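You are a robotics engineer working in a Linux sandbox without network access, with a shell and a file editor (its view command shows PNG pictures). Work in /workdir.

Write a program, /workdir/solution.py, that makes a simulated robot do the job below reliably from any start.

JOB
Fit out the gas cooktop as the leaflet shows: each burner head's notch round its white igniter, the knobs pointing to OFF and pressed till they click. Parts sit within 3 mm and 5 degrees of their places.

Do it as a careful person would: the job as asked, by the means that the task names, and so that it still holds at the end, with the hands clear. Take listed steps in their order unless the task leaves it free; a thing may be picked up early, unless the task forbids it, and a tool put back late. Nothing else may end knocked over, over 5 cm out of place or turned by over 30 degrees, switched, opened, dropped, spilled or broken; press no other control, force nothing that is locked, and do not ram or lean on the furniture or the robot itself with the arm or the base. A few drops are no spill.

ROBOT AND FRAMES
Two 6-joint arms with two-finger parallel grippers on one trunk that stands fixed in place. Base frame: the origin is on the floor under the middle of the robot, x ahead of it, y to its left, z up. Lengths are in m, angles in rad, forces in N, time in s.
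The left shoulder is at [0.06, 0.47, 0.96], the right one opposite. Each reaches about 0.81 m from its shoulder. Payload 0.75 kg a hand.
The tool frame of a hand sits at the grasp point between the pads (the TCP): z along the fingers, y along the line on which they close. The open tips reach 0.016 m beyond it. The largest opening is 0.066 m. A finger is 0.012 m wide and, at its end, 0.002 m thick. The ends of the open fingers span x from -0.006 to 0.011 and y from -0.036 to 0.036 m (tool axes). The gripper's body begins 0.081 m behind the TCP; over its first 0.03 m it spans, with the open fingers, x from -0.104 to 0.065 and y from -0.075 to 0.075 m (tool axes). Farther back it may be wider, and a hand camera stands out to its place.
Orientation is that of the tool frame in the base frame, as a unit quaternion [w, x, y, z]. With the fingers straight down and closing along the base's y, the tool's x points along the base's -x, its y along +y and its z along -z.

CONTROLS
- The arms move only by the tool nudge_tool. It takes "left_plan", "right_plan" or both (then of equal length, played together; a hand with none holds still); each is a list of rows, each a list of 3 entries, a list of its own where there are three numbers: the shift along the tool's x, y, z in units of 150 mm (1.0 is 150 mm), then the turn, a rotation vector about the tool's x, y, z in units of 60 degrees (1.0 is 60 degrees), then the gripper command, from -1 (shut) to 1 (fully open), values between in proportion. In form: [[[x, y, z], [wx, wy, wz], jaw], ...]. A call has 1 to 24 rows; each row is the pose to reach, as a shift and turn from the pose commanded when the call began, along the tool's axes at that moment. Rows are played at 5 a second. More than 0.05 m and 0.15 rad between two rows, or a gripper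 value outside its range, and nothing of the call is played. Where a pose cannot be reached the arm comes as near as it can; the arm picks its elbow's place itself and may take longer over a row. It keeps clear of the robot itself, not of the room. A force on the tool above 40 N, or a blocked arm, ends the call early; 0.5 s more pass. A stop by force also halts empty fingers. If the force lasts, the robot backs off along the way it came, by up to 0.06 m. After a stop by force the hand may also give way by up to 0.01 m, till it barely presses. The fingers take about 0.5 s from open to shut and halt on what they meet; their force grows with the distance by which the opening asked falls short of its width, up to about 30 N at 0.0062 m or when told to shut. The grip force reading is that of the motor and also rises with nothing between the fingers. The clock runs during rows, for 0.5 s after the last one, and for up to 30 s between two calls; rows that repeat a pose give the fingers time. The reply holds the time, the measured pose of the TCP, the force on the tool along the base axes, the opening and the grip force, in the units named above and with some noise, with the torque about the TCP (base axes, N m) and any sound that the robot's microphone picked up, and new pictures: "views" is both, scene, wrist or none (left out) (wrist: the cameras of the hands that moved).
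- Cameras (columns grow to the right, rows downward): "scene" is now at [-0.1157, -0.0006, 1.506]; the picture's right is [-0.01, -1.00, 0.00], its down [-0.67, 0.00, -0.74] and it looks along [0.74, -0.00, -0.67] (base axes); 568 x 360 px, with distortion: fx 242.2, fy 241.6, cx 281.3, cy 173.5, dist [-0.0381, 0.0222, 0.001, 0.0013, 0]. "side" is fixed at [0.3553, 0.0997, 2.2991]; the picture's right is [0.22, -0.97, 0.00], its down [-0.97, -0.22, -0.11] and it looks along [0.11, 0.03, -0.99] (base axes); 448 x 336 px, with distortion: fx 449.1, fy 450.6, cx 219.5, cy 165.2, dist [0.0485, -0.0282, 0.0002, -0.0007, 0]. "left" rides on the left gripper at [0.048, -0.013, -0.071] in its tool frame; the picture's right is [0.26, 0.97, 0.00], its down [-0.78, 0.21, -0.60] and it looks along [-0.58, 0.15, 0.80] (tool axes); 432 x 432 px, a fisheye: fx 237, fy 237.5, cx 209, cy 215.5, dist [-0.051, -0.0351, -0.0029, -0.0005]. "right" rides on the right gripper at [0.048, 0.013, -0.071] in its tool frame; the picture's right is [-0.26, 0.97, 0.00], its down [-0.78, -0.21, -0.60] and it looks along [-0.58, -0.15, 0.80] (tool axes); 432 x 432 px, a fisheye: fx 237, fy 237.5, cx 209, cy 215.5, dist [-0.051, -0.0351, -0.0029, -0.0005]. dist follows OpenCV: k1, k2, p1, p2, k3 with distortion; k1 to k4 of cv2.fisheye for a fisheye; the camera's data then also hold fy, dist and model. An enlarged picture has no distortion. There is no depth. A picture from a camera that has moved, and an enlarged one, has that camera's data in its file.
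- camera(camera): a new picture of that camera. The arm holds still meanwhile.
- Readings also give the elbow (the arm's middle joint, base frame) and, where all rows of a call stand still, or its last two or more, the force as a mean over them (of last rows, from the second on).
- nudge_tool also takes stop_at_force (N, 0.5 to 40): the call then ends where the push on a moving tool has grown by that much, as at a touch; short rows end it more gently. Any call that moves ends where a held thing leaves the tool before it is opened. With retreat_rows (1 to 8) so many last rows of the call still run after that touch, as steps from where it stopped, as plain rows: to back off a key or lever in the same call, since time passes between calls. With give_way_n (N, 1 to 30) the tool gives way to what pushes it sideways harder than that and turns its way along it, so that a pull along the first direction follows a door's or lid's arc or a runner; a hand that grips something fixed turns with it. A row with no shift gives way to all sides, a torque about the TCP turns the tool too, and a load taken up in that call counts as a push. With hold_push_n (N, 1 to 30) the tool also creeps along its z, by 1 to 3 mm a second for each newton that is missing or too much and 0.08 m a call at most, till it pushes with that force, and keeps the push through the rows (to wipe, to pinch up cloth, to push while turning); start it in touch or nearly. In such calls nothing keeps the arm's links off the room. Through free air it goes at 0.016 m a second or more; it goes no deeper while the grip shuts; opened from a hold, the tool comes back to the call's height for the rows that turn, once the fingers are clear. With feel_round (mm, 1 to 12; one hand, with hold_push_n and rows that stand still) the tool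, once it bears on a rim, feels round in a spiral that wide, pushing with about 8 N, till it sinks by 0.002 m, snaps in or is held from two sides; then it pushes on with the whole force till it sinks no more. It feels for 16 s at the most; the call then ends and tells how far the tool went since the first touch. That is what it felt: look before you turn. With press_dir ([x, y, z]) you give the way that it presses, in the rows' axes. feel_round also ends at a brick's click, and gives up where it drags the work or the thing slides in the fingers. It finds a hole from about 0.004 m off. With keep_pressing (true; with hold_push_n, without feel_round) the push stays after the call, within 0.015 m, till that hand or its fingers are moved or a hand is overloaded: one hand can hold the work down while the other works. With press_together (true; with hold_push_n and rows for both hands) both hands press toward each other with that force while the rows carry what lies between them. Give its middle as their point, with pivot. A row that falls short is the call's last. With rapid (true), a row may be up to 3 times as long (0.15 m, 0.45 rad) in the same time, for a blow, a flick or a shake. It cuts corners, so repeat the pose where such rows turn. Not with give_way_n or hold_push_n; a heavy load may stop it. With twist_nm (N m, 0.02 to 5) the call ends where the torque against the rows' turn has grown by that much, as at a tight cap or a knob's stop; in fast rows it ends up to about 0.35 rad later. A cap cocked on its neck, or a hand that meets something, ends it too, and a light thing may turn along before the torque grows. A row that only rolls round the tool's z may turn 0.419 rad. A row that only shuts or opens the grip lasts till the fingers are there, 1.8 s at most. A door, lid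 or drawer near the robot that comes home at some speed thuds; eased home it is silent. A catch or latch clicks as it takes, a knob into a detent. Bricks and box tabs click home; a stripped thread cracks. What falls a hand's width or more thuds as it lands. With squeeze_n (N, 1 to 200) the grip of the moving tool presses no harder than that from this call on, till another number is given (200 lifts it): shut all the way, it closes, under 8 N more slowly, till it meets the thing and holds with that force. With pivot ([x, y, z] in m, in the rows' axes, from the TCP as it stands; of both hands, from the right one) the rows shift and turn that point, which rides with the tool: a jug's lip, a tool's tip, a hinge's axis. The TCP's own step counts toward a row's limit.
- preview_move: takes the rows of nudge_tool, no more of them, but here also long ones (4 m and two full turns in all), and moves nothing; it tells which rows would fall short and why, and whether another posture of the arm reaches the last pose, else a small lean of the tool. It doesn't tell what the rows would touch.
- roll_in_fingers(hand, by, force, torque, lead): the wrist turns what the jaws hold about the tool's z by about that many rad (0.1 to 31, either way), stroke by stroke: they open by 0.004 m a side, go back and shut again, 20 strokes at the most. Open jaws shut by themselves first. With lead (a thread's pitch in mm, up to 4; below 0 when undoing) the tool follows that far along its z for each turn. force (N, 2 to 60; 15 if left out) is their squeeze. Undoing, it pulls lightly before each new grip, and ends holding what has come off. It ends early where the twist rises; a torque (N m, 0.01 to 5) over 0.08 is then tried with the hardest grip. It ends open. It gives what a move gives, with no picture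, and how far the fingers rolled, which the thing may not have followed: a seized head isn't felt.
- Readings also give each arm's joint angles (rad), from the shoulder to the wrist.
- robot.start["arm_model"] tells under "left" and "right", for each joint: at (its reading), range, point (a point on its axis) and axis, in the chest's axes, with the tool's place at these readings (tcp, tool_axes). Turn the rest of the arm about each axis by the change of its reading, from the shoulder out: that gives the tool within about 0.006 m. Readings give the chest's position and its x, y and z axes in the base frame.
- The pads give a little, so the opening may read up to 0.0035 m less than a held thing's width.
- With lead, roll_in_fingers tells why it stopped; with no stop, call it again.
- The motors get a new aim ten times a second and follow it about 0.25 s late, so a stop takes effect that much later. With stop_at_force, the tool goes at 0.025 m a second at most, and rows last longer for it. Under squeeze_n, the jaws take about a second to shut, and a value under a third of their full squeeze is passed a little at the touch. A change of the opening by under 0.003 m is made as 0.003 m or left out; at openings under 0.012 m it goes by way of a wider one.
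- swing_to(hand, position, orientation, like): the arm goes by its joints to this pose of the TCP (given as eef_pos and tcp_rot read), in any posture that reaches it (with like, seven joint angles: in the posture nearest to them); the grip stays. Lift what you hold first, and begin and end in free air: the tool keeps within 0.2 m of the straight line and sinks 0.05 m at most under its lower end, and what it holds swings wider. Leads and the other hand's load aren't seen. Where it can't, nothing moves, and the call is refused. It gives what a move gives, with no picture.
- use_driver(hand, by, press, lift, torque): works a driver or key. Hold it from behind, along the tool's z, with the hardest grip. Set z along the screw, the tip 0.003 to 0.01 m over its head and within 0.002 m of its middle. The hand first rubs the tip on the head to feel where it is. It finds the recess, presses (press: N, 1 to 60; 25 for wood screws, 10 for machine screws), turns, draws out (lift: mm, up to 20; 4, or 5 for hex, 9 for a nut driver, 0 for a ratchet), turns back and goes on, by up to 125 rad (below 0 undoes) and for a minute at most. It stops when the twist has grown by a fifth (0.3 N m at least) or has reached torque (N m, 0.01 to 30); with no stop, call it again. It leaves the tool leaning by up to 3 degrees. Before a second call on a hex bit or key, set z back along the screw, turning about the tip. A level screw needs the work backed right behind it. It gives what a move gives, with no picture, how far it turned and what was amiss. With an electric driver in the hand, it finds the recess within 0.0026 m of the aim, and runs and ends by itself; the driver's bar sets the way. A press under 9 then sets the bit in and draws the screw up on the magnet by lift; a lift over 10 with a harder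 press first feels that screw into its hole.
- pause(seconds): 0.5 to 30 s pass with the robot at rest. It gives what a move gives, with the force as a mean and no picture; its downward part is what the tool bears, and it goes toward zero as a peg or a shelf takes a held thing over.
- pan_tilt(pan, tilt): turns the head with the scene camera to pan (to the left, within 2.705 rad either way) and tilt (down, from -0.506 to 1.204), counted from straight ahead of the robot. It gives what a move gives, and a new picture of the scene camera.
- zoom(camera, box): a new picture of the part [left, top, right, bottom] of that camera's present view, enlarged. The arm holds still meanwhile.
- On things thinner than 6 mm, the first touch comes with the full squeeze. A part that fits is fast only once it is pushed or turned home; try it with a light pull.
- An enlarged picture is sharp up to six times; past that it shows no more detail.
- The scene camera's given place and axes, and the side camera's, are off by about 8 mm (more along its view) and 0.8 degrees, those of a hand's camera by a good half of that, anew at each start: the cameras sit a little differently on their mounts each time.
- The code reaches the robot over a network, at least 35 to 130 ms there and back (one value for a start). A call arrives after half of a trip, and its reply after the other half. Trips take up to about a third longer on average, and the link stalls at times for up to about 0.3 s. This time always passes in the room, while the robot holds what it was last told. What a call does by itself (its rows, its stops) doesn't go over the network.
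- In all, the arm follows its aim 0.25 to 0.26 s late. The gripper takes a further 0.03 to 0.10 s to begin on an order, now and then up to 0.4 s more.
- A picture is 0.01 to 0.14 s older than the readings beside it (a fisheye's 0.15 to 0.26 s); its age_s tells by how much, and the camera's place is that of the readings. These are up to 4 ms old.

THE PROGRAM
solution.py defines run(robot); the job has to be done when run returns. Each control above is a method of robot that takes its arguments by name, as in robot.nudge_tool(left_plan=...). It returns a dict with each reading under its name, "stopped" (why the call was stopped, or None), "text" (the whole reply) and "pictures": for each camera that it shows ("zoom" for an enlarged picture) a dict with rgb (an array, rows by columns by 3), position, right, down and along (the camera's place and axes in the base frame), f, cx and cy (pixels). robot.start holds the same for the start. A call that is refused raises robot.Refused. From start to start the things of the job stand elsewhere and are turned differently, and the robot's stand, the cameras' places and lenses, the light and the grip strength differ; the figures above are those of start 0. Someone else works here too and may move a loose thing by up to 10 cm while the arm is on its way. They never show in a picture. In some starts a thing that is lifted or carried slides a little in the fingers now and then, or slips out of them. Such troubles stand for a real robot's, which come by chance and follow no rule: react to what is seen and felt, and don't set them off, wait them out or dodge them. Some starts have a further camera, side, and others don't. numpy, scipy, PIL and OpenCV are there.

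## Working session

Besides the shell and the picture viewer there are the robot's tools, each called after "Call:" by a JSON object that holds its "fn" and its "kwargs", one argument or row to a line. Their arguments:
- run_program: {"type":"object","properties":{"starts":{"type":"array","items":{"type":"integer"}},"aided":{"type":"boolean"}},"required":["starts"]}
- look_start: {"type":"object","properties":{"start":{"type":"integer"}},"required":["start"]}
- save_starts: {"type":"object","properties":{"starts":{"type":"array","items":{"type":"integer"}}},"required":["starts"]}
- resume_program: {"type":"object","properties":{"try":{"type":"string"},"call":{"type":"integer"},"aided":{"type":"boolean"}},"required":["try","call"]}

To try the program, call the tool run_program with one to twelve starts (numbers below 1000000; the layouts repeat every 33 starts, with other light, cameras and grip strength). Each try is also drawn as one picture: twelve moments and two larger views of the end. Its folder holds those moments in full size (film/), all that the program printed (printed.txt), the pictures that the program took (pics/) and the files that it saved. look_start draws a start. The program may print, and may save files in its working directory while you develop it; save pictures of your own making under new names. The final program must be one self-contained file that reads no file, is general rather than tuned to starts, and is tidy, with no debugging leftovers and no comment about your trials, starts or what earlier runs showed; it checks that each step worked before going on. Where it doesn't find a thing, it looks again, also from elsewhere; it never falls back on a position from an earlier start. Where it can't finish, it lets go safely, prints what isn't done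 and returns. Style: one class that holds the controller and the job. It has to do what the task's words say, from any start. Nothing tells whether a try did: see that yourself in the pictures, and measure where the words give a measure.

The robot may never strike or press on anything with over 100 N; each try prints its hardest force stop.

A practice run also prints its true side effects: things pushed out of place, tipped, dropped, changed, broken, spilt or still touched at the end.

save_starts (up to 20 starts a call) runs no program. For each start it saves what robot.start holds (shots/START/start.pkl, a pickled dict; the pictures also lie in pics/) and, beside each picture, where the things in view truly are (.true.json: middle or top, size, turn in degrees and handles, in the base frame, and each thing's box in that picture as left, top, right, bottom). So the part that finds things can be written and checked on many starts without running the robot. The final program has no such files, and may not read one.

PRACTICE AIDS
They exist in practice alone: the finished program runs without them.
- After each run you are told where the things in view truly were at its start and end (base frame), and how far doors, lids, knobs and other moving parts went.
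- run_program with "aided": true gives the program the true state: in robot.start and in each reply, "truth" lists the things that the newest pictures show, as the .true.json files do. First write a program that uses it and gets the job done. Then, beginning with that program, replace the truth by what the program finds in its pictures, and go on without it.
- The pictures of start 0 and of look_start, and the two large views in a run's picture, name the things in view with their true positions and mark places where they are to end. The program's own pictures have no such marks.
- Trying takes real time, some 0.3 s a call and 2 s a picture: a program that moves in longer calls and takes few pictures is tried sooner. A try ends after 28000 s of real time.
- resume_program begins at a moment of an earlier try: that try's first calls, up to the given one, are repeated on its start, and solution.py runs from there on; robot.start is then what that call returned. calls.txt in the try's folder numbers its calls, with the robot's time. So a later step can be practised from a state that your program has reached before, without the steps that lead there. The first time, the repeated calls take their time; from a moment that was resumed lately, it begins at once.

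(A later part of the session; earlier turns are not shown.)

```bash
cd /workdir; cat src/h_job.py src/g_handle.py
```

```text
    # ------------------------------------------------------------ sliding the cooktop

    def slid(self, point, way):
        """The cooktop's pose after a point of it has been drawn or pushed along a way; off centre, it turns too."""
        lever = np.cross(point - self.hob[:3, 3], way)[2] / norm(way) / 0.175
        share = 1 / (1 + lever ** 2)
        return nudged(self.hob, np.r_[share * way, 0, 0, share * norm(way) * lever / 0.175])

    def shortfall(self, part, hob):
        """By how much the cooktop stands too far off for a part; the knobs have to be within reach over the grates."""
        parts = [part] + self.parts[-2:] * (part.shape is GRATE)
        return max(distance_of('left', (hob @ other.place)[:3, 3]) for other in parts) - part.shape.reach

    def plan_tow(self, part):
        """Where to take hold of the cooktop and which way to draw it: by the farthest stem within easy reach,
        else by the small burner."""
        stems = sorted(self.hob @ shift(*np.transpose(STEMS) * MM), key=lambda T: -distance_of('left', T[:3, 3]))
        places = stems + [self.hob @ shift(*np.array(BURNERS['small']) * MM)]
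        for place, handle, most in zip(places, (STEM_HANDLE, STEM_HANDLE, BURNER_HANDLE), (0.11, 0.045, 0.07)):
            point = place[:3, 3]
            for way in np.outer(np.arange(0.012, most, 0.003), toward_shoulder('left', point)):
                if self.shortfall(part, self.slid(point, way)) < -0.006 - max(0, part.shape.reach - 0.71):
                    break
            costs = self.rate('left', handle, np.array([place, shift(*way) @ place]), self.maps_without(None)).sum(0)
            if distance_of('left', point) < 0.705 and np.isfinite(costs.min()):
                return point, way, handle, inv(self.hob) @ place @ handle.holds[np.argmin(costs)]
        raise RuntimeError('the cooktop is out of reach')

    def tow(self, part):
        """Draws the cooktop near enough for a part, after setting aside what lies in its way."""
        hand, (point, way, handle, hold) = 'left', self.plan_tow(part)
        swept = [(COOKTOP.solids, self.slid(point, share * way)) for share in (0.5, 1)]
        for other in self.parts:
            if other.pose is not None and not other.fitted and other.shape.radius < 0.05:
                if self.clearance(self.height_map(0.002, other, False, swept), other.pose, other.shape.sole) < -0.035:
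                    move = self.plan(other, swept)
                    if np.isfinite(move.cost):
                        return self.carry_out(move)
        self.park('right')
        self.travel(hand, within_reach(hand, shift(z=0.045) @ self.hob @ hold), handle.opening)
        self.locate_hob(self.hand_view(hand))
        self.settle(hand, self.hob @ hold, finger_tips(handle.opening), 0.0015, 0.025)
        self.shut_on(hand, 'cooktop', handle.width, 200)
        self.glide(hand, way * (1 + 0.005 / norm(way)), 0.003)
        self.relax(hand)
        return self.start_over()

    def push_back(self):
        """Pushes the cooktop by its near wall to about where it stood."""
        hand, way = 'left', gap(self.hob_home, self.hob)[:3] * [1, 1, 0]
        direction, rim, pushes = way / norm(way), COOKTOP.edges[:, :3], []
        wanted = apply(shift(*-0.02 * direction) @ self.hob_home, rim)
        for side, lean, length in grid(span(0.2, 0.02), [12 * DEG, 20 * DEG], np.arange(0.01, 0.2, 0.005)):
            point = (self.hob @ shift(-0.135 * np.sign(self.hob[0, 0]), side, -0.024))[:3, 3]
            start = shift(*point - 0.025 * direction) @ aim(np.arctan2(way[1], way[0]), lean) @ shift(z=-0.016)
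            miss = norm(apply(self.slid(point, length * direction), rim) - wanted, axis=1).max()
            pushes.append((miss - min(joint_room(inverse(hand, start)), 0) - 0.01 * lean, start, length))
        _, start, length = min(pushes, key=lambda push: push[0])
        self.park('right')
        self.travel(hand, shift(z=0.08) @ start, 0.0)
        self.glide(hand, np.array([0, 0, -0.08]), 0.01)
        self.glide(hand, (length + 0.027) * direction, 0.003)
        self.glide(hand, -0.03 * direction)
        self.start_over()

    # ------------------------------------------------------------ the job

    def still_holding(self):
        hand, shape = self.held.hand, self.held.part.shape
        self.set_jaw(hand, 0.0)
        if self.opening(hand) < max(shape.width - 0.005, 0.0008):
            return False
        return shape.width > 0.01 or self.locate_held(self.hand_view(hand)).support > 0.3

    def withdraw(self, hand):
        if not self.parked[hand]:
            if self.tool(hand)[2, 3] < TABLE + 0.2:
                self.set_jaw(hand, min(self.opening(hand) + 0.016, MAX_OPENING), squeeze_n=200)
                self.rise(hand, 0.06)
            self.swing_home(hand)

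    def let_go_of_all(self):
        """Puts down what is still in the fingers and takes both arms out of the way."""
        if self.held:
            hand, part, last = self.held.hand, self.held.part, self.load_pose()
            self.withdraw(HANDS[hand == 'left'])
            if self.still_holding():
                self.get_rid()
            else:
                self.held, part.pose, part.last = None, None, last
        for hand in HANDS:
            self.withdraw(hand)

    def start_over(self):
        self.let_go_of_all()
        self.survey()

    def advance(self):
        """Makes the next move; tells whether there was one to make."""
        part = self.next_part()
        if self.hob_home is None:
            self.calibrate()
        elif part is None:
            if self.pushes == 2 or norm(gap(self.hob_home, self.hob)[:2]) < 0.04 or self.hob_home[0, 3] < self.hob[0, 3] + 0.02:
                return False
            self.pushes += 1
            self.push_back()
        elif part.pose is None:
            self.look_for(part)
        elif not self.held and self.shortfall(part, self.hob) > 0:
            self.tow(part)
        else:
            self.carry_out(self.plan(part))
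        return True

    def work(self):
        """Makes move after move, with a fresh look at everything after each setback; then clears the hands."""
        setbacks, unsure = [], True
        for _ in range(MAX_MOVES):
            try:
                if unsure:
                    self.start_over()
                unsure = False
                if not self.advance():
                    break
            except self.troubles as trouble:
                print('Setback:', trouble)
                setbacks.append(trouble)
                unsure = True
                if len(setbacks) == MAX_SETBACKS:
                    break
        for _ in range(3):
            try:
                self.let_go_of_all()
                break
            except self.troubles as trouble:
                print('Setback:', trouble)
        left_over = [part.shape.name for part in self.parts if not part.fitted]
        print('Not fitted: ' + ', '.join(left_over) if left_over else 'The cooktop is fitted out.')


def run(robot):
    CooktopFitter(robot).work()

    # ------------------------------------------------------------ handling

    def refresh(self, hand, part, wide):
        """Finds a loose part with the hand's camera and notes its pose; tells how far that has changed."""
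        before, askew = part.pose, bool(self.held) or tilt_of(part.pose) > 1.5 * DEG
        fit = self.locate_part(self.hand_view(hand), part, before, wide, askew)
        if fit.support < 0.5:
            self.decoys.append((part.shape.name, before[:2, 3]))
            part.pose, part.last = None, before
            raise RuntimeError(f'the {part.shape.name} is not where it was')
        part.pose = fit.pose if askew else flat(*fit.pose[:3, 3], yaw_of(fit.pose))
        if not part.shape.period:
            part.pose = part.pose @ turn('z', yaw_of(inv(part.pose) @ before))
        return gap(part.pose, before)

    def grasp(self, move):
        """Shuts the fingers on the part; gives up before touching it if it lies otherwise than was planned for."""
        hand, part, shape = move.hand, move.part, move.part.shape
        tips = finger_tips(shape.opening)
        depth = shape.height - apply(move.hold, tips)[:, 2].min() + 0.008
        if not self.held:
            self.park(HANDS[hand == 'left'])
        self.travel(hand, within_reach(hand, shift(z=depth + 0.03) @ part.pose @ move.hold), shape.opening)
        goal = min(self.goal_poses(part), key=lambda T: norm(gap(T, part.pose)))
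        if norm(gap(goal, part.pose)[:3]) < 0.012 and shape is not KNOB:
            if self.inspect(hand, part, inv(self.hob) @ goal):
                return False
            move.hold = shift(z=0.002 * shape.name.endswith('cap')) @ move.hold
        change = self.refresh(hand, part, 0.012)
        if norm(change[:3]) > 0.009 or norm(change[3:]) > 8 * DEG:
            return False
        self.settle(hand, shift(z=depth) @ part.pose @ move.hold, tips, 0.002)
        self.refresh(hand, part, 0.0045)
        self.settle(hand, part.pose @ move.hold, tips, 0.0012, depth)
        self.shut_on(hand, shape.name, shape.width, shape.squeeze)
        return True

    def shut_on(self, hand, name, width, squeeze):
        self.set_jaw(hand, 0.0, squeeze_n=squeeze)
        if not -0.005 < self.opening(hand) - width < 0.004:
            raise RuntimeError(f'the fingers missed the {name}')

    def release(self, hand, opening):
        self.set_jaw(hand, opening, squeeze_n=200)
        self.rise(hand, 0.035)
        self.set_jaw(hand, opening)

    def lift(self, move):
        """Takes up the grasped part, from where it lies or from the other hand."""
        hand, part, giver = move.hand, move.part, self.held
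        grip = inv(self.tool(hand)) @ part.pose
        grip[1, 3] = inv(move.hold)[1, 3]
        if giver:
            self.set_jaw(giver.hand, part.shape.opening)
        self.held = Record(part=part, hand=hand, grip=grip, index=move.index)
        if giver:
            self.set_jaw(hand, 0.0)
            self.release(giver.hand, part.shape.opening)
            self.park(giver.hand)
        else:
            self.rise(hand, 0.02 + (part.shape.clear if part.pose[2, 3] > self.hob[2, 3] - 0.01 else 0))
        self.look_at_load()

    def load_pose(self):
        return self.tool(self.held.hand) @ self.held.grip

    def look_at_load(self, with_hob=False):
        view = self.hand_view(self.held.hand)
        if self.locate_held(view).support < 0.3:
            raise RuntimeError(f'the {self.held.part.shape.name} does not show in the fingers')
        if with_hob:
            self.locate_hob(view)

    def carry(self, target):
        """Takes the held part, level and no higher than needed, round the shoulder to the target pose."""
        hand, shape = self.held.hand, self.held.part.shape
        start, end = self.tool(hand), target @ inv(self.held.grip)
        heights, with_leaflet = self.height_map(0.012, leaflet=False), self.height_map(0.012)
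        points = np.vstack([apply(self.held.grip, shape.sole), *hand_points(shape.width)])
        share, steps = np.linspace(0, 1, 25), np.abs(np.arange(25)[:, None] - np.arange(25))
        polar = np.array([(azimuth_of(hand, T[:3, 3]), distance_of(hand, T[:3, 3])) for T in (start, end)])
        azimuth, distance = (polar[0] + (polar[1] - polar[0]) * share[:, None]).T
        turned = wrap(yaw_of(target) - yaw_of(self.load_pose()))
        options = []
        for angle, bow in grid([turned, turned - np.sign(turned) * 2 * np.pi], [0, 0.03, 0.07, -0.04]):
            path = turn('z', angle * (share - 1)) @ end
            out = distance - bow * np.sin(np.pi * share)
            path[:, :2, 3] = SHOULDER[hand][:2] + out[:, None] * np.c_[np.cos(azimuth), np.sin(azimuth)]
            needed = np.r_[start[2, 3], end[2, 3] + 0.012 - self.clearance(heights, path[1:-1], points), end[2, 3]]
            path[:, 2, 3] = (needed - 0.008 * np.maximum(steps - 2, 0)).max(1)
            path = within_reach(hand, path)
            q, strain = inverse(hand, path), shoulder_strain(hand, path, path @ self.held.grip, shape.weight).max()
            options.append(((np.abs(np.diff(q, axis=0)).max(1) ** 2).sum() + 5 * max(0, 0.05 - joint_room(q[1:-1]).min())
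                            + 0.05 * (self.clearance(with_leaflet, path, points) < 0).sum() + 20 * max(0, strain - MAX_STRAIN),
                            path))
        path = min(options, key=lambda option: option[0])[1]
        length = max(norm(np.diff(path[:, :3, 3], axis=0), axis=1).sum() / 0.025, abs(turned) / 0.12)
        path = path[np.unique(np.linspace(0, 24, int(length) + 2).round().astype(int))]
        self.play(hand, [path[0], *path, path[-1], path[-1]])

    def hover(self, target, height, tolerance):
        """Settles the held part so far above a pose."""
        shape, grip = self.held.part.shape, self.held.grip
        self.settle(self.held.hand, shift(z=height) @ target @ inv(grip), apply(grip, shape.pegs), tolerance)

    def lower(self, target, beyond):
        """Takes the held part straight down, so far past the height of the target pose."""
        return self.glide(self.held.hand, np.array([0, 0, target[2, 3] - self.load_pose()[2, 3] - beyond]), 0.004)

    def let_go(self):
        hand, part = self.held.hand, self.held.part
        self.relax(hand)
        self.held, part.pose = None, self.load_pose()
        self.release(hand, part.shape.opening)

    def can_bring(self, target):
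        """Whether the arm can put the part into that pose as it now sits in the fingers."""
        return joint_room(inverse(self.held.hand, target @ inv(self.held.grip))) > -0.06

    def lay_down(self, target):
        part = self.held.part
        if not self.can_bring(target):
            self.held.grip = inv(part.shape.holds[self.held.index])
        self.carry(shift(z=0.025) @ target)
        self.hover(target, 0.012, 0.002)
        self.lower(target, 0.001)
        self.let_go()
        part.pose = target

    def get_rid(self):
        """Lays the held part on a free spot nearby, or else on whatever is under it."""
        hand, part = self.held.hand, self.held.part
        self.rise(hand, 0.03)
        maps, part.pose = self.maps_without(part), self.load_pose()
        poses = np.vstack(self.free_spots(part, maps[2], [hand]) or [part.pose[None]])
        costs = self.rate(hand, part.shape, poses, maps, [self.held.index]).min(1)
        if np.isfinite(costs.min()):
            return self.lay_down(poses[np.argmin(costs + 10 * norm(poses[:, :2, 3] - part.pose[:2, 3], axis=1))])
        self.glide(hand, np.array([0, 0, -self.clearance(maps[0], part.pose, part.shape.bottom)]), 0.004)
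        return self.let_go()

    def put_down(self, move):
        self.lift(move)
        self.lay_down(move.target)

    def pass_over(self, move):
        """Holds a grate out to the left hand, which takes it by the opposite prong."""
        self.lift(move)
        self.carry(move.target)
        self.set_jaw(move.hand, 0.0)
        self.look_at_load()
        move.part.pose = self.load_pose()

    def slide(self, move):
        """Slides a grate along the table."""
        hand, part = move.hand, move.part
        way, hold = gap(move.target, part.pose), inv(part.pose) @ self.target[hand]
        self.play(hand, [nudged(part.pose, way * share) @ hold for share in np.linspace(0, 1, 18)])
        self.relax(hand)
        there = self.tool(hand) @ inv(hold)
        part.pose = flat(*there[:2, 3], part.pose[2, 3], yaw_of(there))
        self.release(hand, part.shape.opening)
        self.refresh(hand, part, 0.012)

    def press_home(self, hand):
        """Presses down in short steps until the knob clicks."""
        return any(self.glide(hand, np.array([0, 0, -0.003])).get('heard') == 'snap' for _ in range(7))

    def height_over(self, goal):
        return self.load_pose()[2, 3] - (self.hob @ goal)[2, 3]

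    def insert(self, goal, aside):
        """Lowers the held part into its pose on the cooktop; tells whether it went in."""
        hand, shape = self.held.hand, self.held.part.shape
        if not self.can_bring(self.hob @ goal):
            raise RuntimeError(f'the {shape.name} has swung in the fingers')
        self.hover(self.hob @ goal, shape.clear + 0.01, 0.002)
        self.look_at_load(True)
        outward = self.target[hand][:3, 2] * [1, 1, 0]
        outward = outward / norm(outward) if shape is RING else -toward_shoulder(hand, self.target[hand][:3, 3])
        self.hover(shift(*outward * (aside - 0.003 * (shape is RING))) @ self.hob @ goal, shape.depth + 0.004, 0.0007)
        if shape is KNOB:
            self.lower(self.hob @ goal, 0.006 - shape.depth)
            if self.height_over(goal) > shape.depth - 0.002:
                return False
        reply = self.lower(self.hob @ goal, 0.001)
        if shape is RING:
            self.glide(hand, 0.005 * outward, 0.002)
        if shape is KNOB:
            return self.height_over(goal) < 0.008 and (reply.get('heard') == 'snap' or self.press_home(hand))
        if 0.0015 < self.height_over(goal) < 0.0065:
            self.glide(hand, np.array([0, 0, -0.003]))
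        return self.height_over(goal) < max(0.6 * shape.depth, 0.0025)

    def seat(self, move):
        self.lift(move)
        hand, part, shape = move.hand, move.part, move.part.shape
        goal = inv(self.hob) @ move.target
        self.carry(shift(z=shape.clear + 0.015) @ move.target)
        for attempt, aside in enumerate((0, -0.0015, 0.001, 0)):
            if attempt:
                self.relax(hand)
                self.rise(hand, shape.clear + 0.012)
                self.set_jaw(hand, 0.0)
            self.look_at_load(True)
            home = self.insert(goal, aside)
            if home:
                break
        if shape is KNOB and not home:
            raise RuntimeError('the knob does not go on its stem')
        self.let_go()
        if home:
            self.inspect(hand, part, goal)

    def inspect(self, hand, part, goal):
        """Notes where the hand's camera shows the part, and tells whether that is its pose on the cooktop.
        A head has some play, and its cap goes where the head is."""
        view = self.hand_view(hand)
        view.in_hand = [(part.shape.solids, self.hob @ goal)]
        hob = self.locate_hob(view).pose
        fit = self.locate_part(view, part, hob @ goal, 0.009, True)
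        if fit.support < 0.4:
            part.pose, part.last = None, part.pose
            raise RuntimeError(f'the {part.shape.name} does not show in its place')
        error = untwist(inv(hob @ goal) @ fit.pose)
        lifted = error[2] + part.shape.radius * norm(error[3:5])
        part.fitted = norm(error[:2]) < 0.0028 and lifted < 0.003 and abs(error[5]) < 3.5 * DEG
        part.pose = goal if part.fitted else self.hob @ inv(hob) @ fit.pose
        for head, cap in zip(self.parts[2:4], self.parts[4:6]):
            if head is part and part.fitted:
                cap.place[:2, 3] = (inv(hob) @ fit.pose)[:2, 3]
        return part.fitted

    def carry_out(self, move):
        if np.isinf(move.cost):
            raise RuntimeError(f'the {move.part.shape.name} is out of reach')
        if self.grasp(move):
            move.action(move)
```

```bash
cd /workdir; cat src/a_geom.py src/d_move.py
```

```text
"""Fits out a two-burner gas cooktop: drip rings, heads, caps, grates, bezels, knobs."""
from types import SimpleNamespace as Record

import cv2
import numpy as np
from scipy.optimize import least_squares, linear_sum_assignment
from scipy.spatial import Delaunay
from scipy.spatial.transform import Rotation

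MM = 1e-3
DEG = np.pi / 180
HANDS = ('left', 'right')
MAX_MOVES, MAX_SETBACKS = 80, 14


# ---------------------------------------------------------------- poses (4 x 4, also in stacks)

def shift(x=0.0, y=0.0, z=0.0):
    x, y, z = np.broadcast_arrays(x, y, z)
    T = np.tile(np.eye(4), x.shape + (1, 1))
    T[..., 0, 3], T[..., 1, 3], T[..., 2, 3] = x, y, z
    return T


def turn(axis, angle):
    i, j = {'x': (1, 2), 'y': (2, 0), 'z': (0, 1)}[axis]
    T = np.tile(np.eye(4), np.shape(angle) + (1, 1))
    T[..., i, i] = T[..., j, j] = np.cos(angle)
    T[..., j, i] = np.sin(angle)
    T[..., i, j] = -np.sin(angle)
    return T


def flat(x, y, z, yaw):
    return shift(x, y, z) @ turn('z', yaw)


def twist(v):
    """Pose from a shift and a rotation vector."""
    T = shift(*v[:3])
    T[:3, :3] = Rotation.from_rotvec(v[3:]).as_matrix()
    return T


def untwist(T):
    return np.r_[T[:3, 3], Rotation.from_matrix(T[:3, :3]).as_rotvec()]


def gap(A, B):
    """Shift and rotation vector, in the base axes, that lead from pose B to pose A."""
    return np.r_[A[:3, 3] - B[:3, 3], Rotation.from_matrix(A[:3, :3] @ B[:3, :3].T).as_rotvec()]


def nudged(T, v):
    """T moved by a shift and turned in place by a rotation vector, both in the base axes."""
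    out = twist(np.r_[0, 0, 0, v[3:]]) @ T
    out[:3, 3] = T[:3, 3] + v[:3]
    return out


def apply(T, points):
    return points @ np.swapaxes(T[..., :3, :3], -1, -2) + T[..., None, :3, 3]


def yaw_of(T):
    return np.arctan2(T[..., 1, 0] - T[..., 0, 1], T[..., 0, 0] + T[..., 1, 1])


def tilt_of(T):
    return np.arccos(np.clip(T[2, 2], -1, 1))


def wrap(angle, period=2 * np.pi):
    return (angle + period / 2) % period - period / 2


def grid(*axes):
    return np.stack(np.meshgrid(*axes, indexing='ij'), -1).reshape(-1, len(axes))


def span(half, step):
    return np.arange(-half, half + step / 2, step)


inv = np.linalg.inv
norm = np.linalg.norm
DOWN = np.diag([-1.0, 1.0, -1.0, 1.0])
TILTS = np.array([np.eye(4)] + [turn('z', azimuth) @ turn('y', angle) @ turn('z', -azimuth) for angle, azimuth
                                in grid([4, 9, 15, 22, 30], np.arange(0, 360, 30)) * DEG])


def aim(azimuth, lean, roll=0.0):
    """Tool orientation: fingers down, their tips swung by lean toward the azimuth."""
    return turn('z', azimuth) @ turn('y', -np.asarray(lean)) @ DOWN @ turn('z', roll)


# ---------------------------------------------------------------- the arm

SHOULDER = {'left': np.array([0.06, 0.47, 0.96]), 'right': np.array([0.06, -0.47, 0.96])}
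UPPER_ARM, FOREARM, HAND, CRANK = 0.3058, 0.3000, 0.1997, 0.1961
FLANGE = turn('y', -np.pi / 2) @ DOWN
JOINT_LOW = np.array([-1.7, -1.5, 0.42, -2.2, 0.28, -2.95])
JOINT_HIGH = np.array([1.7, 1.18, 2.85, 2.2, 2.1, 2.95])
JOINT_STOPS = np.array([-3.0, -1.8, 0.25, -3.0, 0.0, -3.04]), np.array([3.0, 1.215, 3.09, 3.0, 2.19, 3.04])
MAX_OPENING = 0.066
MAX_STRAIN = 0.97


def forward(hand, q):
    q = np.moveaxis(q, -1, 0)
    elbow = shift(*SHOULDER[hand]) @ turn('z', q[0]) @ turn('y', q[1] + CRANK - np.pi / 2) @ shift(UPPER_ARM)
    wrist = elbow @ turn('y', q[2] - CRANK) @ shift(FOREARM)
    return wrist @ turn('x', q[3]) @ turn('y', q[4]) @ turn('x', q[5]) @ FLANGE @ shift(z=HAND)


def inverse(hand, T):
    """Joint angles, elbow up; out of reach, the elbow's angle comes out below its limit."""
    w = T[..., :3, 3] - HAND * T[..., :3, 2] - SHOULDER[hand]
    azimuth, out = np.arctan2(w[..., 1], w[..., 0]), np.hypot(w[..., 0], w[..., 1])
    cos = (out ** 2 + w[..., 2] ** 2 - UPPER_ARM ** 2 - FOREARM ** 2) / (2 * UPPER_ARM * FOREARM)
    bend = np.arccos(np.clip(cos, -1, 1))
    rise = np.arctan2(w[..., 2], out) + np.arctan2(FOREARM * np.sin(bend), UPPER_ARM + FOREARM * np.cos(bend))
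    M = turn('y', rise - bend) @ turn('z', -azimuth) @ T @ FLANGE.T
    return np.stack([azimuth, np.pi / 2 - CRANK - rise, bend + CRANK, np.arctan2(M[..., 1, 0], -M[..., 2, 0]),
                     np.arccos(np.clip(M[..., 0, 0], -1, 1)), np.arctan2(M[..., 0, 1], M[..., 0, 2])], -1)


def joint_room(q):
    """Angle by which the tightest joint stays inside its limits."""
    return np.minimum(q - JOINT_LOW, JOINT_HIGH - q).min(-1)


def within_reach(hand, T):
    """The poses, drawn toward the shoulder as far as needed to leave the elbow a little bent."""
    w = T[..., :3, 3] - HAND * T[..., :3, 2] - SHOULDER[hand]
    out = np.hypot(w[..., 0], w[..., 1])
    share = np.minimum(np.sqrt(0.603 ** 2 - w[..., 2] ** 2) / out - 1, 0)
    return shift(w[..., 0] * share, w[..., 1] * share) @ T


def joint_lag(q, load):
    """Angles by which the joints sag under the arm's weight and a load (kg), and by which friction makes them trail."""
    upper, fore = UPPER_ARM * np.sin(q[1] + CRANK), FOREARM * np.sin(q[1] + q[2])
    wrist = turn('y', q[1] + q[2] - np.pi / 2) @ turn('x', q[3])
    fingers = (wrist @ turn('y', q[4]))[:3, 0]
    out, weight = HAND * fingers[0], np.cross(fingers, [0, 0, -1])
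    sag = np.array([0, 0.42 + 3.44 * upper + 0.28 * fore + 0.17 * out, -0.26 + 3.04 * fore + 0.51 * out,
                    0.33 * weight @ wrist[:3, 0], 0.44 * weight @ wrist[:3, 1] - 0.04, 0])
    reach = upper + fore + out
    sag += load * np.array([0, 2.9 * reach, 1.6 * (fore + out), 1.6 * weight @ wrist[:3, 0], 1.6 * weight @ wrist[:3, 1], 0])
    friction = [max(0.48 - 0.47 * reach, 0.2), 1.55 * reach - 0.04, 0.25 + 0.55 * (fore + out), 0.19, 0.16, 0.25]
    return sag * DEG, np.array(friction) * DEG


def azimuth_of(hand, point):
    return np.arctan2(point[..., 1] - SHOULDER[hand][1], point[..., 0] - SHOULDER[hand][0])


def distance_of(hand, point):
    return norm(point[..., :2] - SHOULDER[hand][:2], axis=-1)


def toward_shoulder(hand, point):
    return np.r_[SHOULDER[hand][:2] - point[:2], 0] / distance_of(hand, point)


def shoulder_strain(hand, tools, loads, weight):
    """Share of its strength that the shoulder needs to lift the tool and a weight (kg) at these poses."""
    q = inverse(hand, tools)
    return (1.34 * UPPER_ARM * np.sin(q[..., 1] + CRANK) + 0.725 * FOREARM * np.sin(q[..., 1] + q[..., 2])
            + 0.259 * distance_of(hand, tools[..., :3, 3]) + 0.72 * weight * distance_of(hand, loads[..., :3, 3]))


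class CooktopFitter:
    """Drives both arms by what the cameras show, and works through the leaflet's steps. A step that goes otherwise
    than planned raises RuntimeError; the job then looks at everything again and plans anew."""

    def __init__(self, robot):
        self.robot = robot
        self.troubles = (RuntimeError, ValueError, robot.Refused)
        self.reading = robot.start
        self.command = {hand: self.read_pose(hand) for hand in HANDS}
        self.target = dict(self.command)
        self.heading = {hand: np.zeros(6) for hand in HANDS}
        self.jaw = dict.fromkeys(HANDS, MAX_OPENING)
        self.parked = dict.fromkeys(HANDS, False)
        self.offsets = {hand: np.zeros(6) for hand in HANDS}
        self.mount = {}
        self.scene = self.scene_fix = None
        self.hob = self.hob_home = None
        self.table = self.leaflet = None
        self.parts = [Record(shape=shape, place=flat(x * MM, y * MM, z * MM, yaw * DEG), pose=None, last=None, fitted=False)
                      for shape, (x, y, z, yaw) in STEPS]
        self.decoys, self.pushes = [], 0
        self.held = None

    # ------------------------------------------------------------ readings and motion

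    def call(self, control, **arguments):
        reply = getattr(self.robot, control)(**arguments)
        if 'left_eef_pos' in reply:
            self.reading = reply
        return reply

    def read_pose(self, hand):
        T = shift(*self.reading[hand + '_eef_pos'])
        T[:3, :3] = Rotation.from_quat(np.roll(self.reading[hand + '_tcp_rot'], -1)).as_matrix()
        return T

    def opening(self, hand):
        return self.reading[hand + '_opening']

    @staticmethod
    def rejoint(hand, T, offsets):
        """The pose that the tool takes when these angles are added to its joints."""
        q = inverse(hand, T)
        return forward(hand, q + offsets) @ inv(forward(hand, q)) @ T

    def tool(self, hand):
        """Where the tool truly is."""
        return self.rejoint(hand, self.read_pose(hand), self.offsets[hand])

    def load_of(self, hand):
        return self.held.part.shape.weight if self.held and self.held.hand == hand else 0.0

    def order_for(self, hand, before, T):
        """The pose to command so that the tool goes on from one true pose to the next, against sag and friction."""
        start, q = inverse(hand, np.array([before, T]))
        self.heading[hand] = np.clip(self.heading[hand] + (q - start) / (0.06 * DEG), -1, 1)
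        sag, friction = joint_lag(q, self.load_of(hand))
        return forward(hand, np.clip(q + self.heading[hand] * friction - sag - self.offsets[hand], *JOINT_STOPS))

    def play(self, hand, poses, opening=None, **options):
        """Takes the tool through the poses, with rows between them where they lie far apart."""
        if opening is not None:
            self.jaw[hand] = opening
        self.parked[hand] = False
        rows = []
        for pose in poses:
            before, step = self.target[hand], gap(pose, self.target[hand])
            lifting = -np.diff(inverse(hand, np.array([before, pose]))[:, 1])[0] if self.load_of(hand) else 0.0
            count = int(max(norm(step[:3]) / 0.04, norm(step[3:]) / 0.12, lifting / (1.2 * DEG))) + 1
            for share in np.arange(1, count + 1) / count:
                T = nudged(before, step * share)
                rows += self.bridge(rows[-1] if rows else self.command[hand], self.order_for(hand, self.target[hand], T))
                self.target[hand] = T
        jaw = float(np.clip(2 * self.jaw[hand] / MAX_OPENING - 1, -1, 1))
        for first in range(0, len(rows), 24):
            steps = [untwist(inv(self.command[hand]) @ row) for row in rows[first:first + 24]]
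            plan = [[(s[:3] / 0.15).tolist(), (s[3:] / (60 * DEG)).tolist(), jaw] for s in steps]
            reply = self.call('nudge_tool', **{hand + '_plan': plan}, **options)
            self.command[hand] = rows[first + len(steps) - 1]
            if reply['stopped'] or 'reach' in reply['text'] or 'commanded pose is now' in reply['text']:
                self.command[hand], self.target[hand] = self.read_pose(hand), self.tool(hand)
                raise RuntimeError(reply['stopped'] or 'a pose was out of reach')
        return reply

    @staticmethod
    def bridge(before, pose):
        """Rows from one commanded pose to the next, none of them too long."""
        step = gap(pose, before)
        count = int(max(norm(step[:3]) / 0.049, norm(step[3:]) / 0.147)) + 1
        return [nudged(before, step * (i + 1) / count) for i in range(count)]

    def set_jaw(self, hand, opening, **options):
        self.play(hand, [self.target[hand]] * 2, opening, **options)

    def relax(self, hand):
        """Takes back whatever the tool presses with, and leaves it where it is."""
        self.target[hand], self.heading[hand] = self.tool(hand), np.zeros(6)
        self.play(hand, [self.target[hand]] * 2)

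    def glide(self, hand, way, step=0.005, **options):
        """Moves the tool by a shift in the base axes, in short rows."""
        shares = np.linspace(0, 1, int(norm(way) / step) + 2)[1:]
        return self.play(hand, list(shift(*np.outer(way, shares)) @ self.target[hand]), **options)

    def rise(self, hand, height):
        """Straight up by so much, and back toward the shoulder as far as the reach demands."""
        self.glide(hand, gap(within_reach(hand, shift(z=height) @ self.target[hand]), self.target[hand])[:3], 0.012)

    def travel(self, hand, T, opening=None):
        """Takes the empty hand to T by its joints, high enough to pass over everything."""
        ends = inverse(hand, np.array([self.target[hand], T]))
        heights, points = self.height_map(margin=0.012), np.vstack(hand_points(MAX_OPENING))
        count = int(np.abs(ends[1] - ends[0]).max() / 0.12) + 2
        line_of = np.linspace(0, 1, count + 1)[:, None]
        for lift in np.arange(0, 0.4, 0.025):
            raised = ends - [0, lift, 0, 0, 0, 0]
            path = forward(hand, raised[0] + (raised[1] - raised[0]) * line_of)
            if self.clearance(heights, path, points).min() > 0.025:
                break
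        self.play(hand, ([path[0]] if lift else []) + list(path) + [T] * 3, opening)

    def park(self, hand):
        if not self.parked[hand]:
            self.travel(hand, self.parking_pose(hand))
            self.parked[hand] = True

    @staticmethod
    def parking_pose(hand):
        return shift(*SHOULDER[hand]) @ turn('z', 0.5 if hand == 'left' else 0.08) @ shift(0.27, 0, 0.09) @ DOWN

    def swing_home(self, hand):
        """Parks the arm from free air by an absolute move, after which its commanded pose is known for certain."""
        T, mirror = self.parking_pose(hand), -1 if hand == 'left' else 1
        q = inverse(hand, T)
        reply = self.call('swing_to', hand=hand, position=T[:3, 3].tolist(),
                          orientation=np.roll(Rotation.from_matrix(T[:3, :3]).as_quat(), 1).tolist(),
                          like=[mirror * q[0], q[1], 0.0, q[2], mirror * q[3], q[4], mirror * q[5]])
        self.command[hand] = self.read_pose(hand) if reply['stopped'] else T
        self.target[hand] = self.tool(hand)
        self.parked[hand] = not reply['stopped']

    def miss(self, hand, T, points):
        """How far these points of the tool frame are from where they would be at pose T."""
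        return apply(self.tool(hand), points) - apply(T, points)

    def settle(self, hand, T, points, tolerance, headroom=0.01, tries=10):
        """Comes down onto T from so far above. The joints stick, so each gets a run-up from the same side
        every time, which makes the error repeat; it is taken off the next approach."""
        goal = T
        for attempt in range(tries):
            way = shift(z=np.linspace(headroom, 0, int(headroom / 0.005) + 2)) @ goal
            above, q = inverse(hand, way[[0, -1]])
            side = np.where(np.abs(above - q) > 0.2 * DEG, np.sign(above - q), [1, -1, -1, 1, 1, 1])
            self.play(hand, [way[0], self.rejoint(hand, way[0], side * 0.5 * DEG), *way])
            error = self.miss(hand, T, points)
            sideways = norm(error[:, :2], axis=1).max()
            if sideways < tolerance * (1 + 0.12 * attempt) and np.abs(error[:, 2]).max() < 0.0025 + tolerance:
                return True
            change = gap(T, self.tool(hand)) * (0.8 if sideways > 0.003 else 1 / (2 + attempt / 2))
            change[2] = np.clip(change[2], -0.003, 0.008)
            goal = nudged(goal, change)
        return False
```

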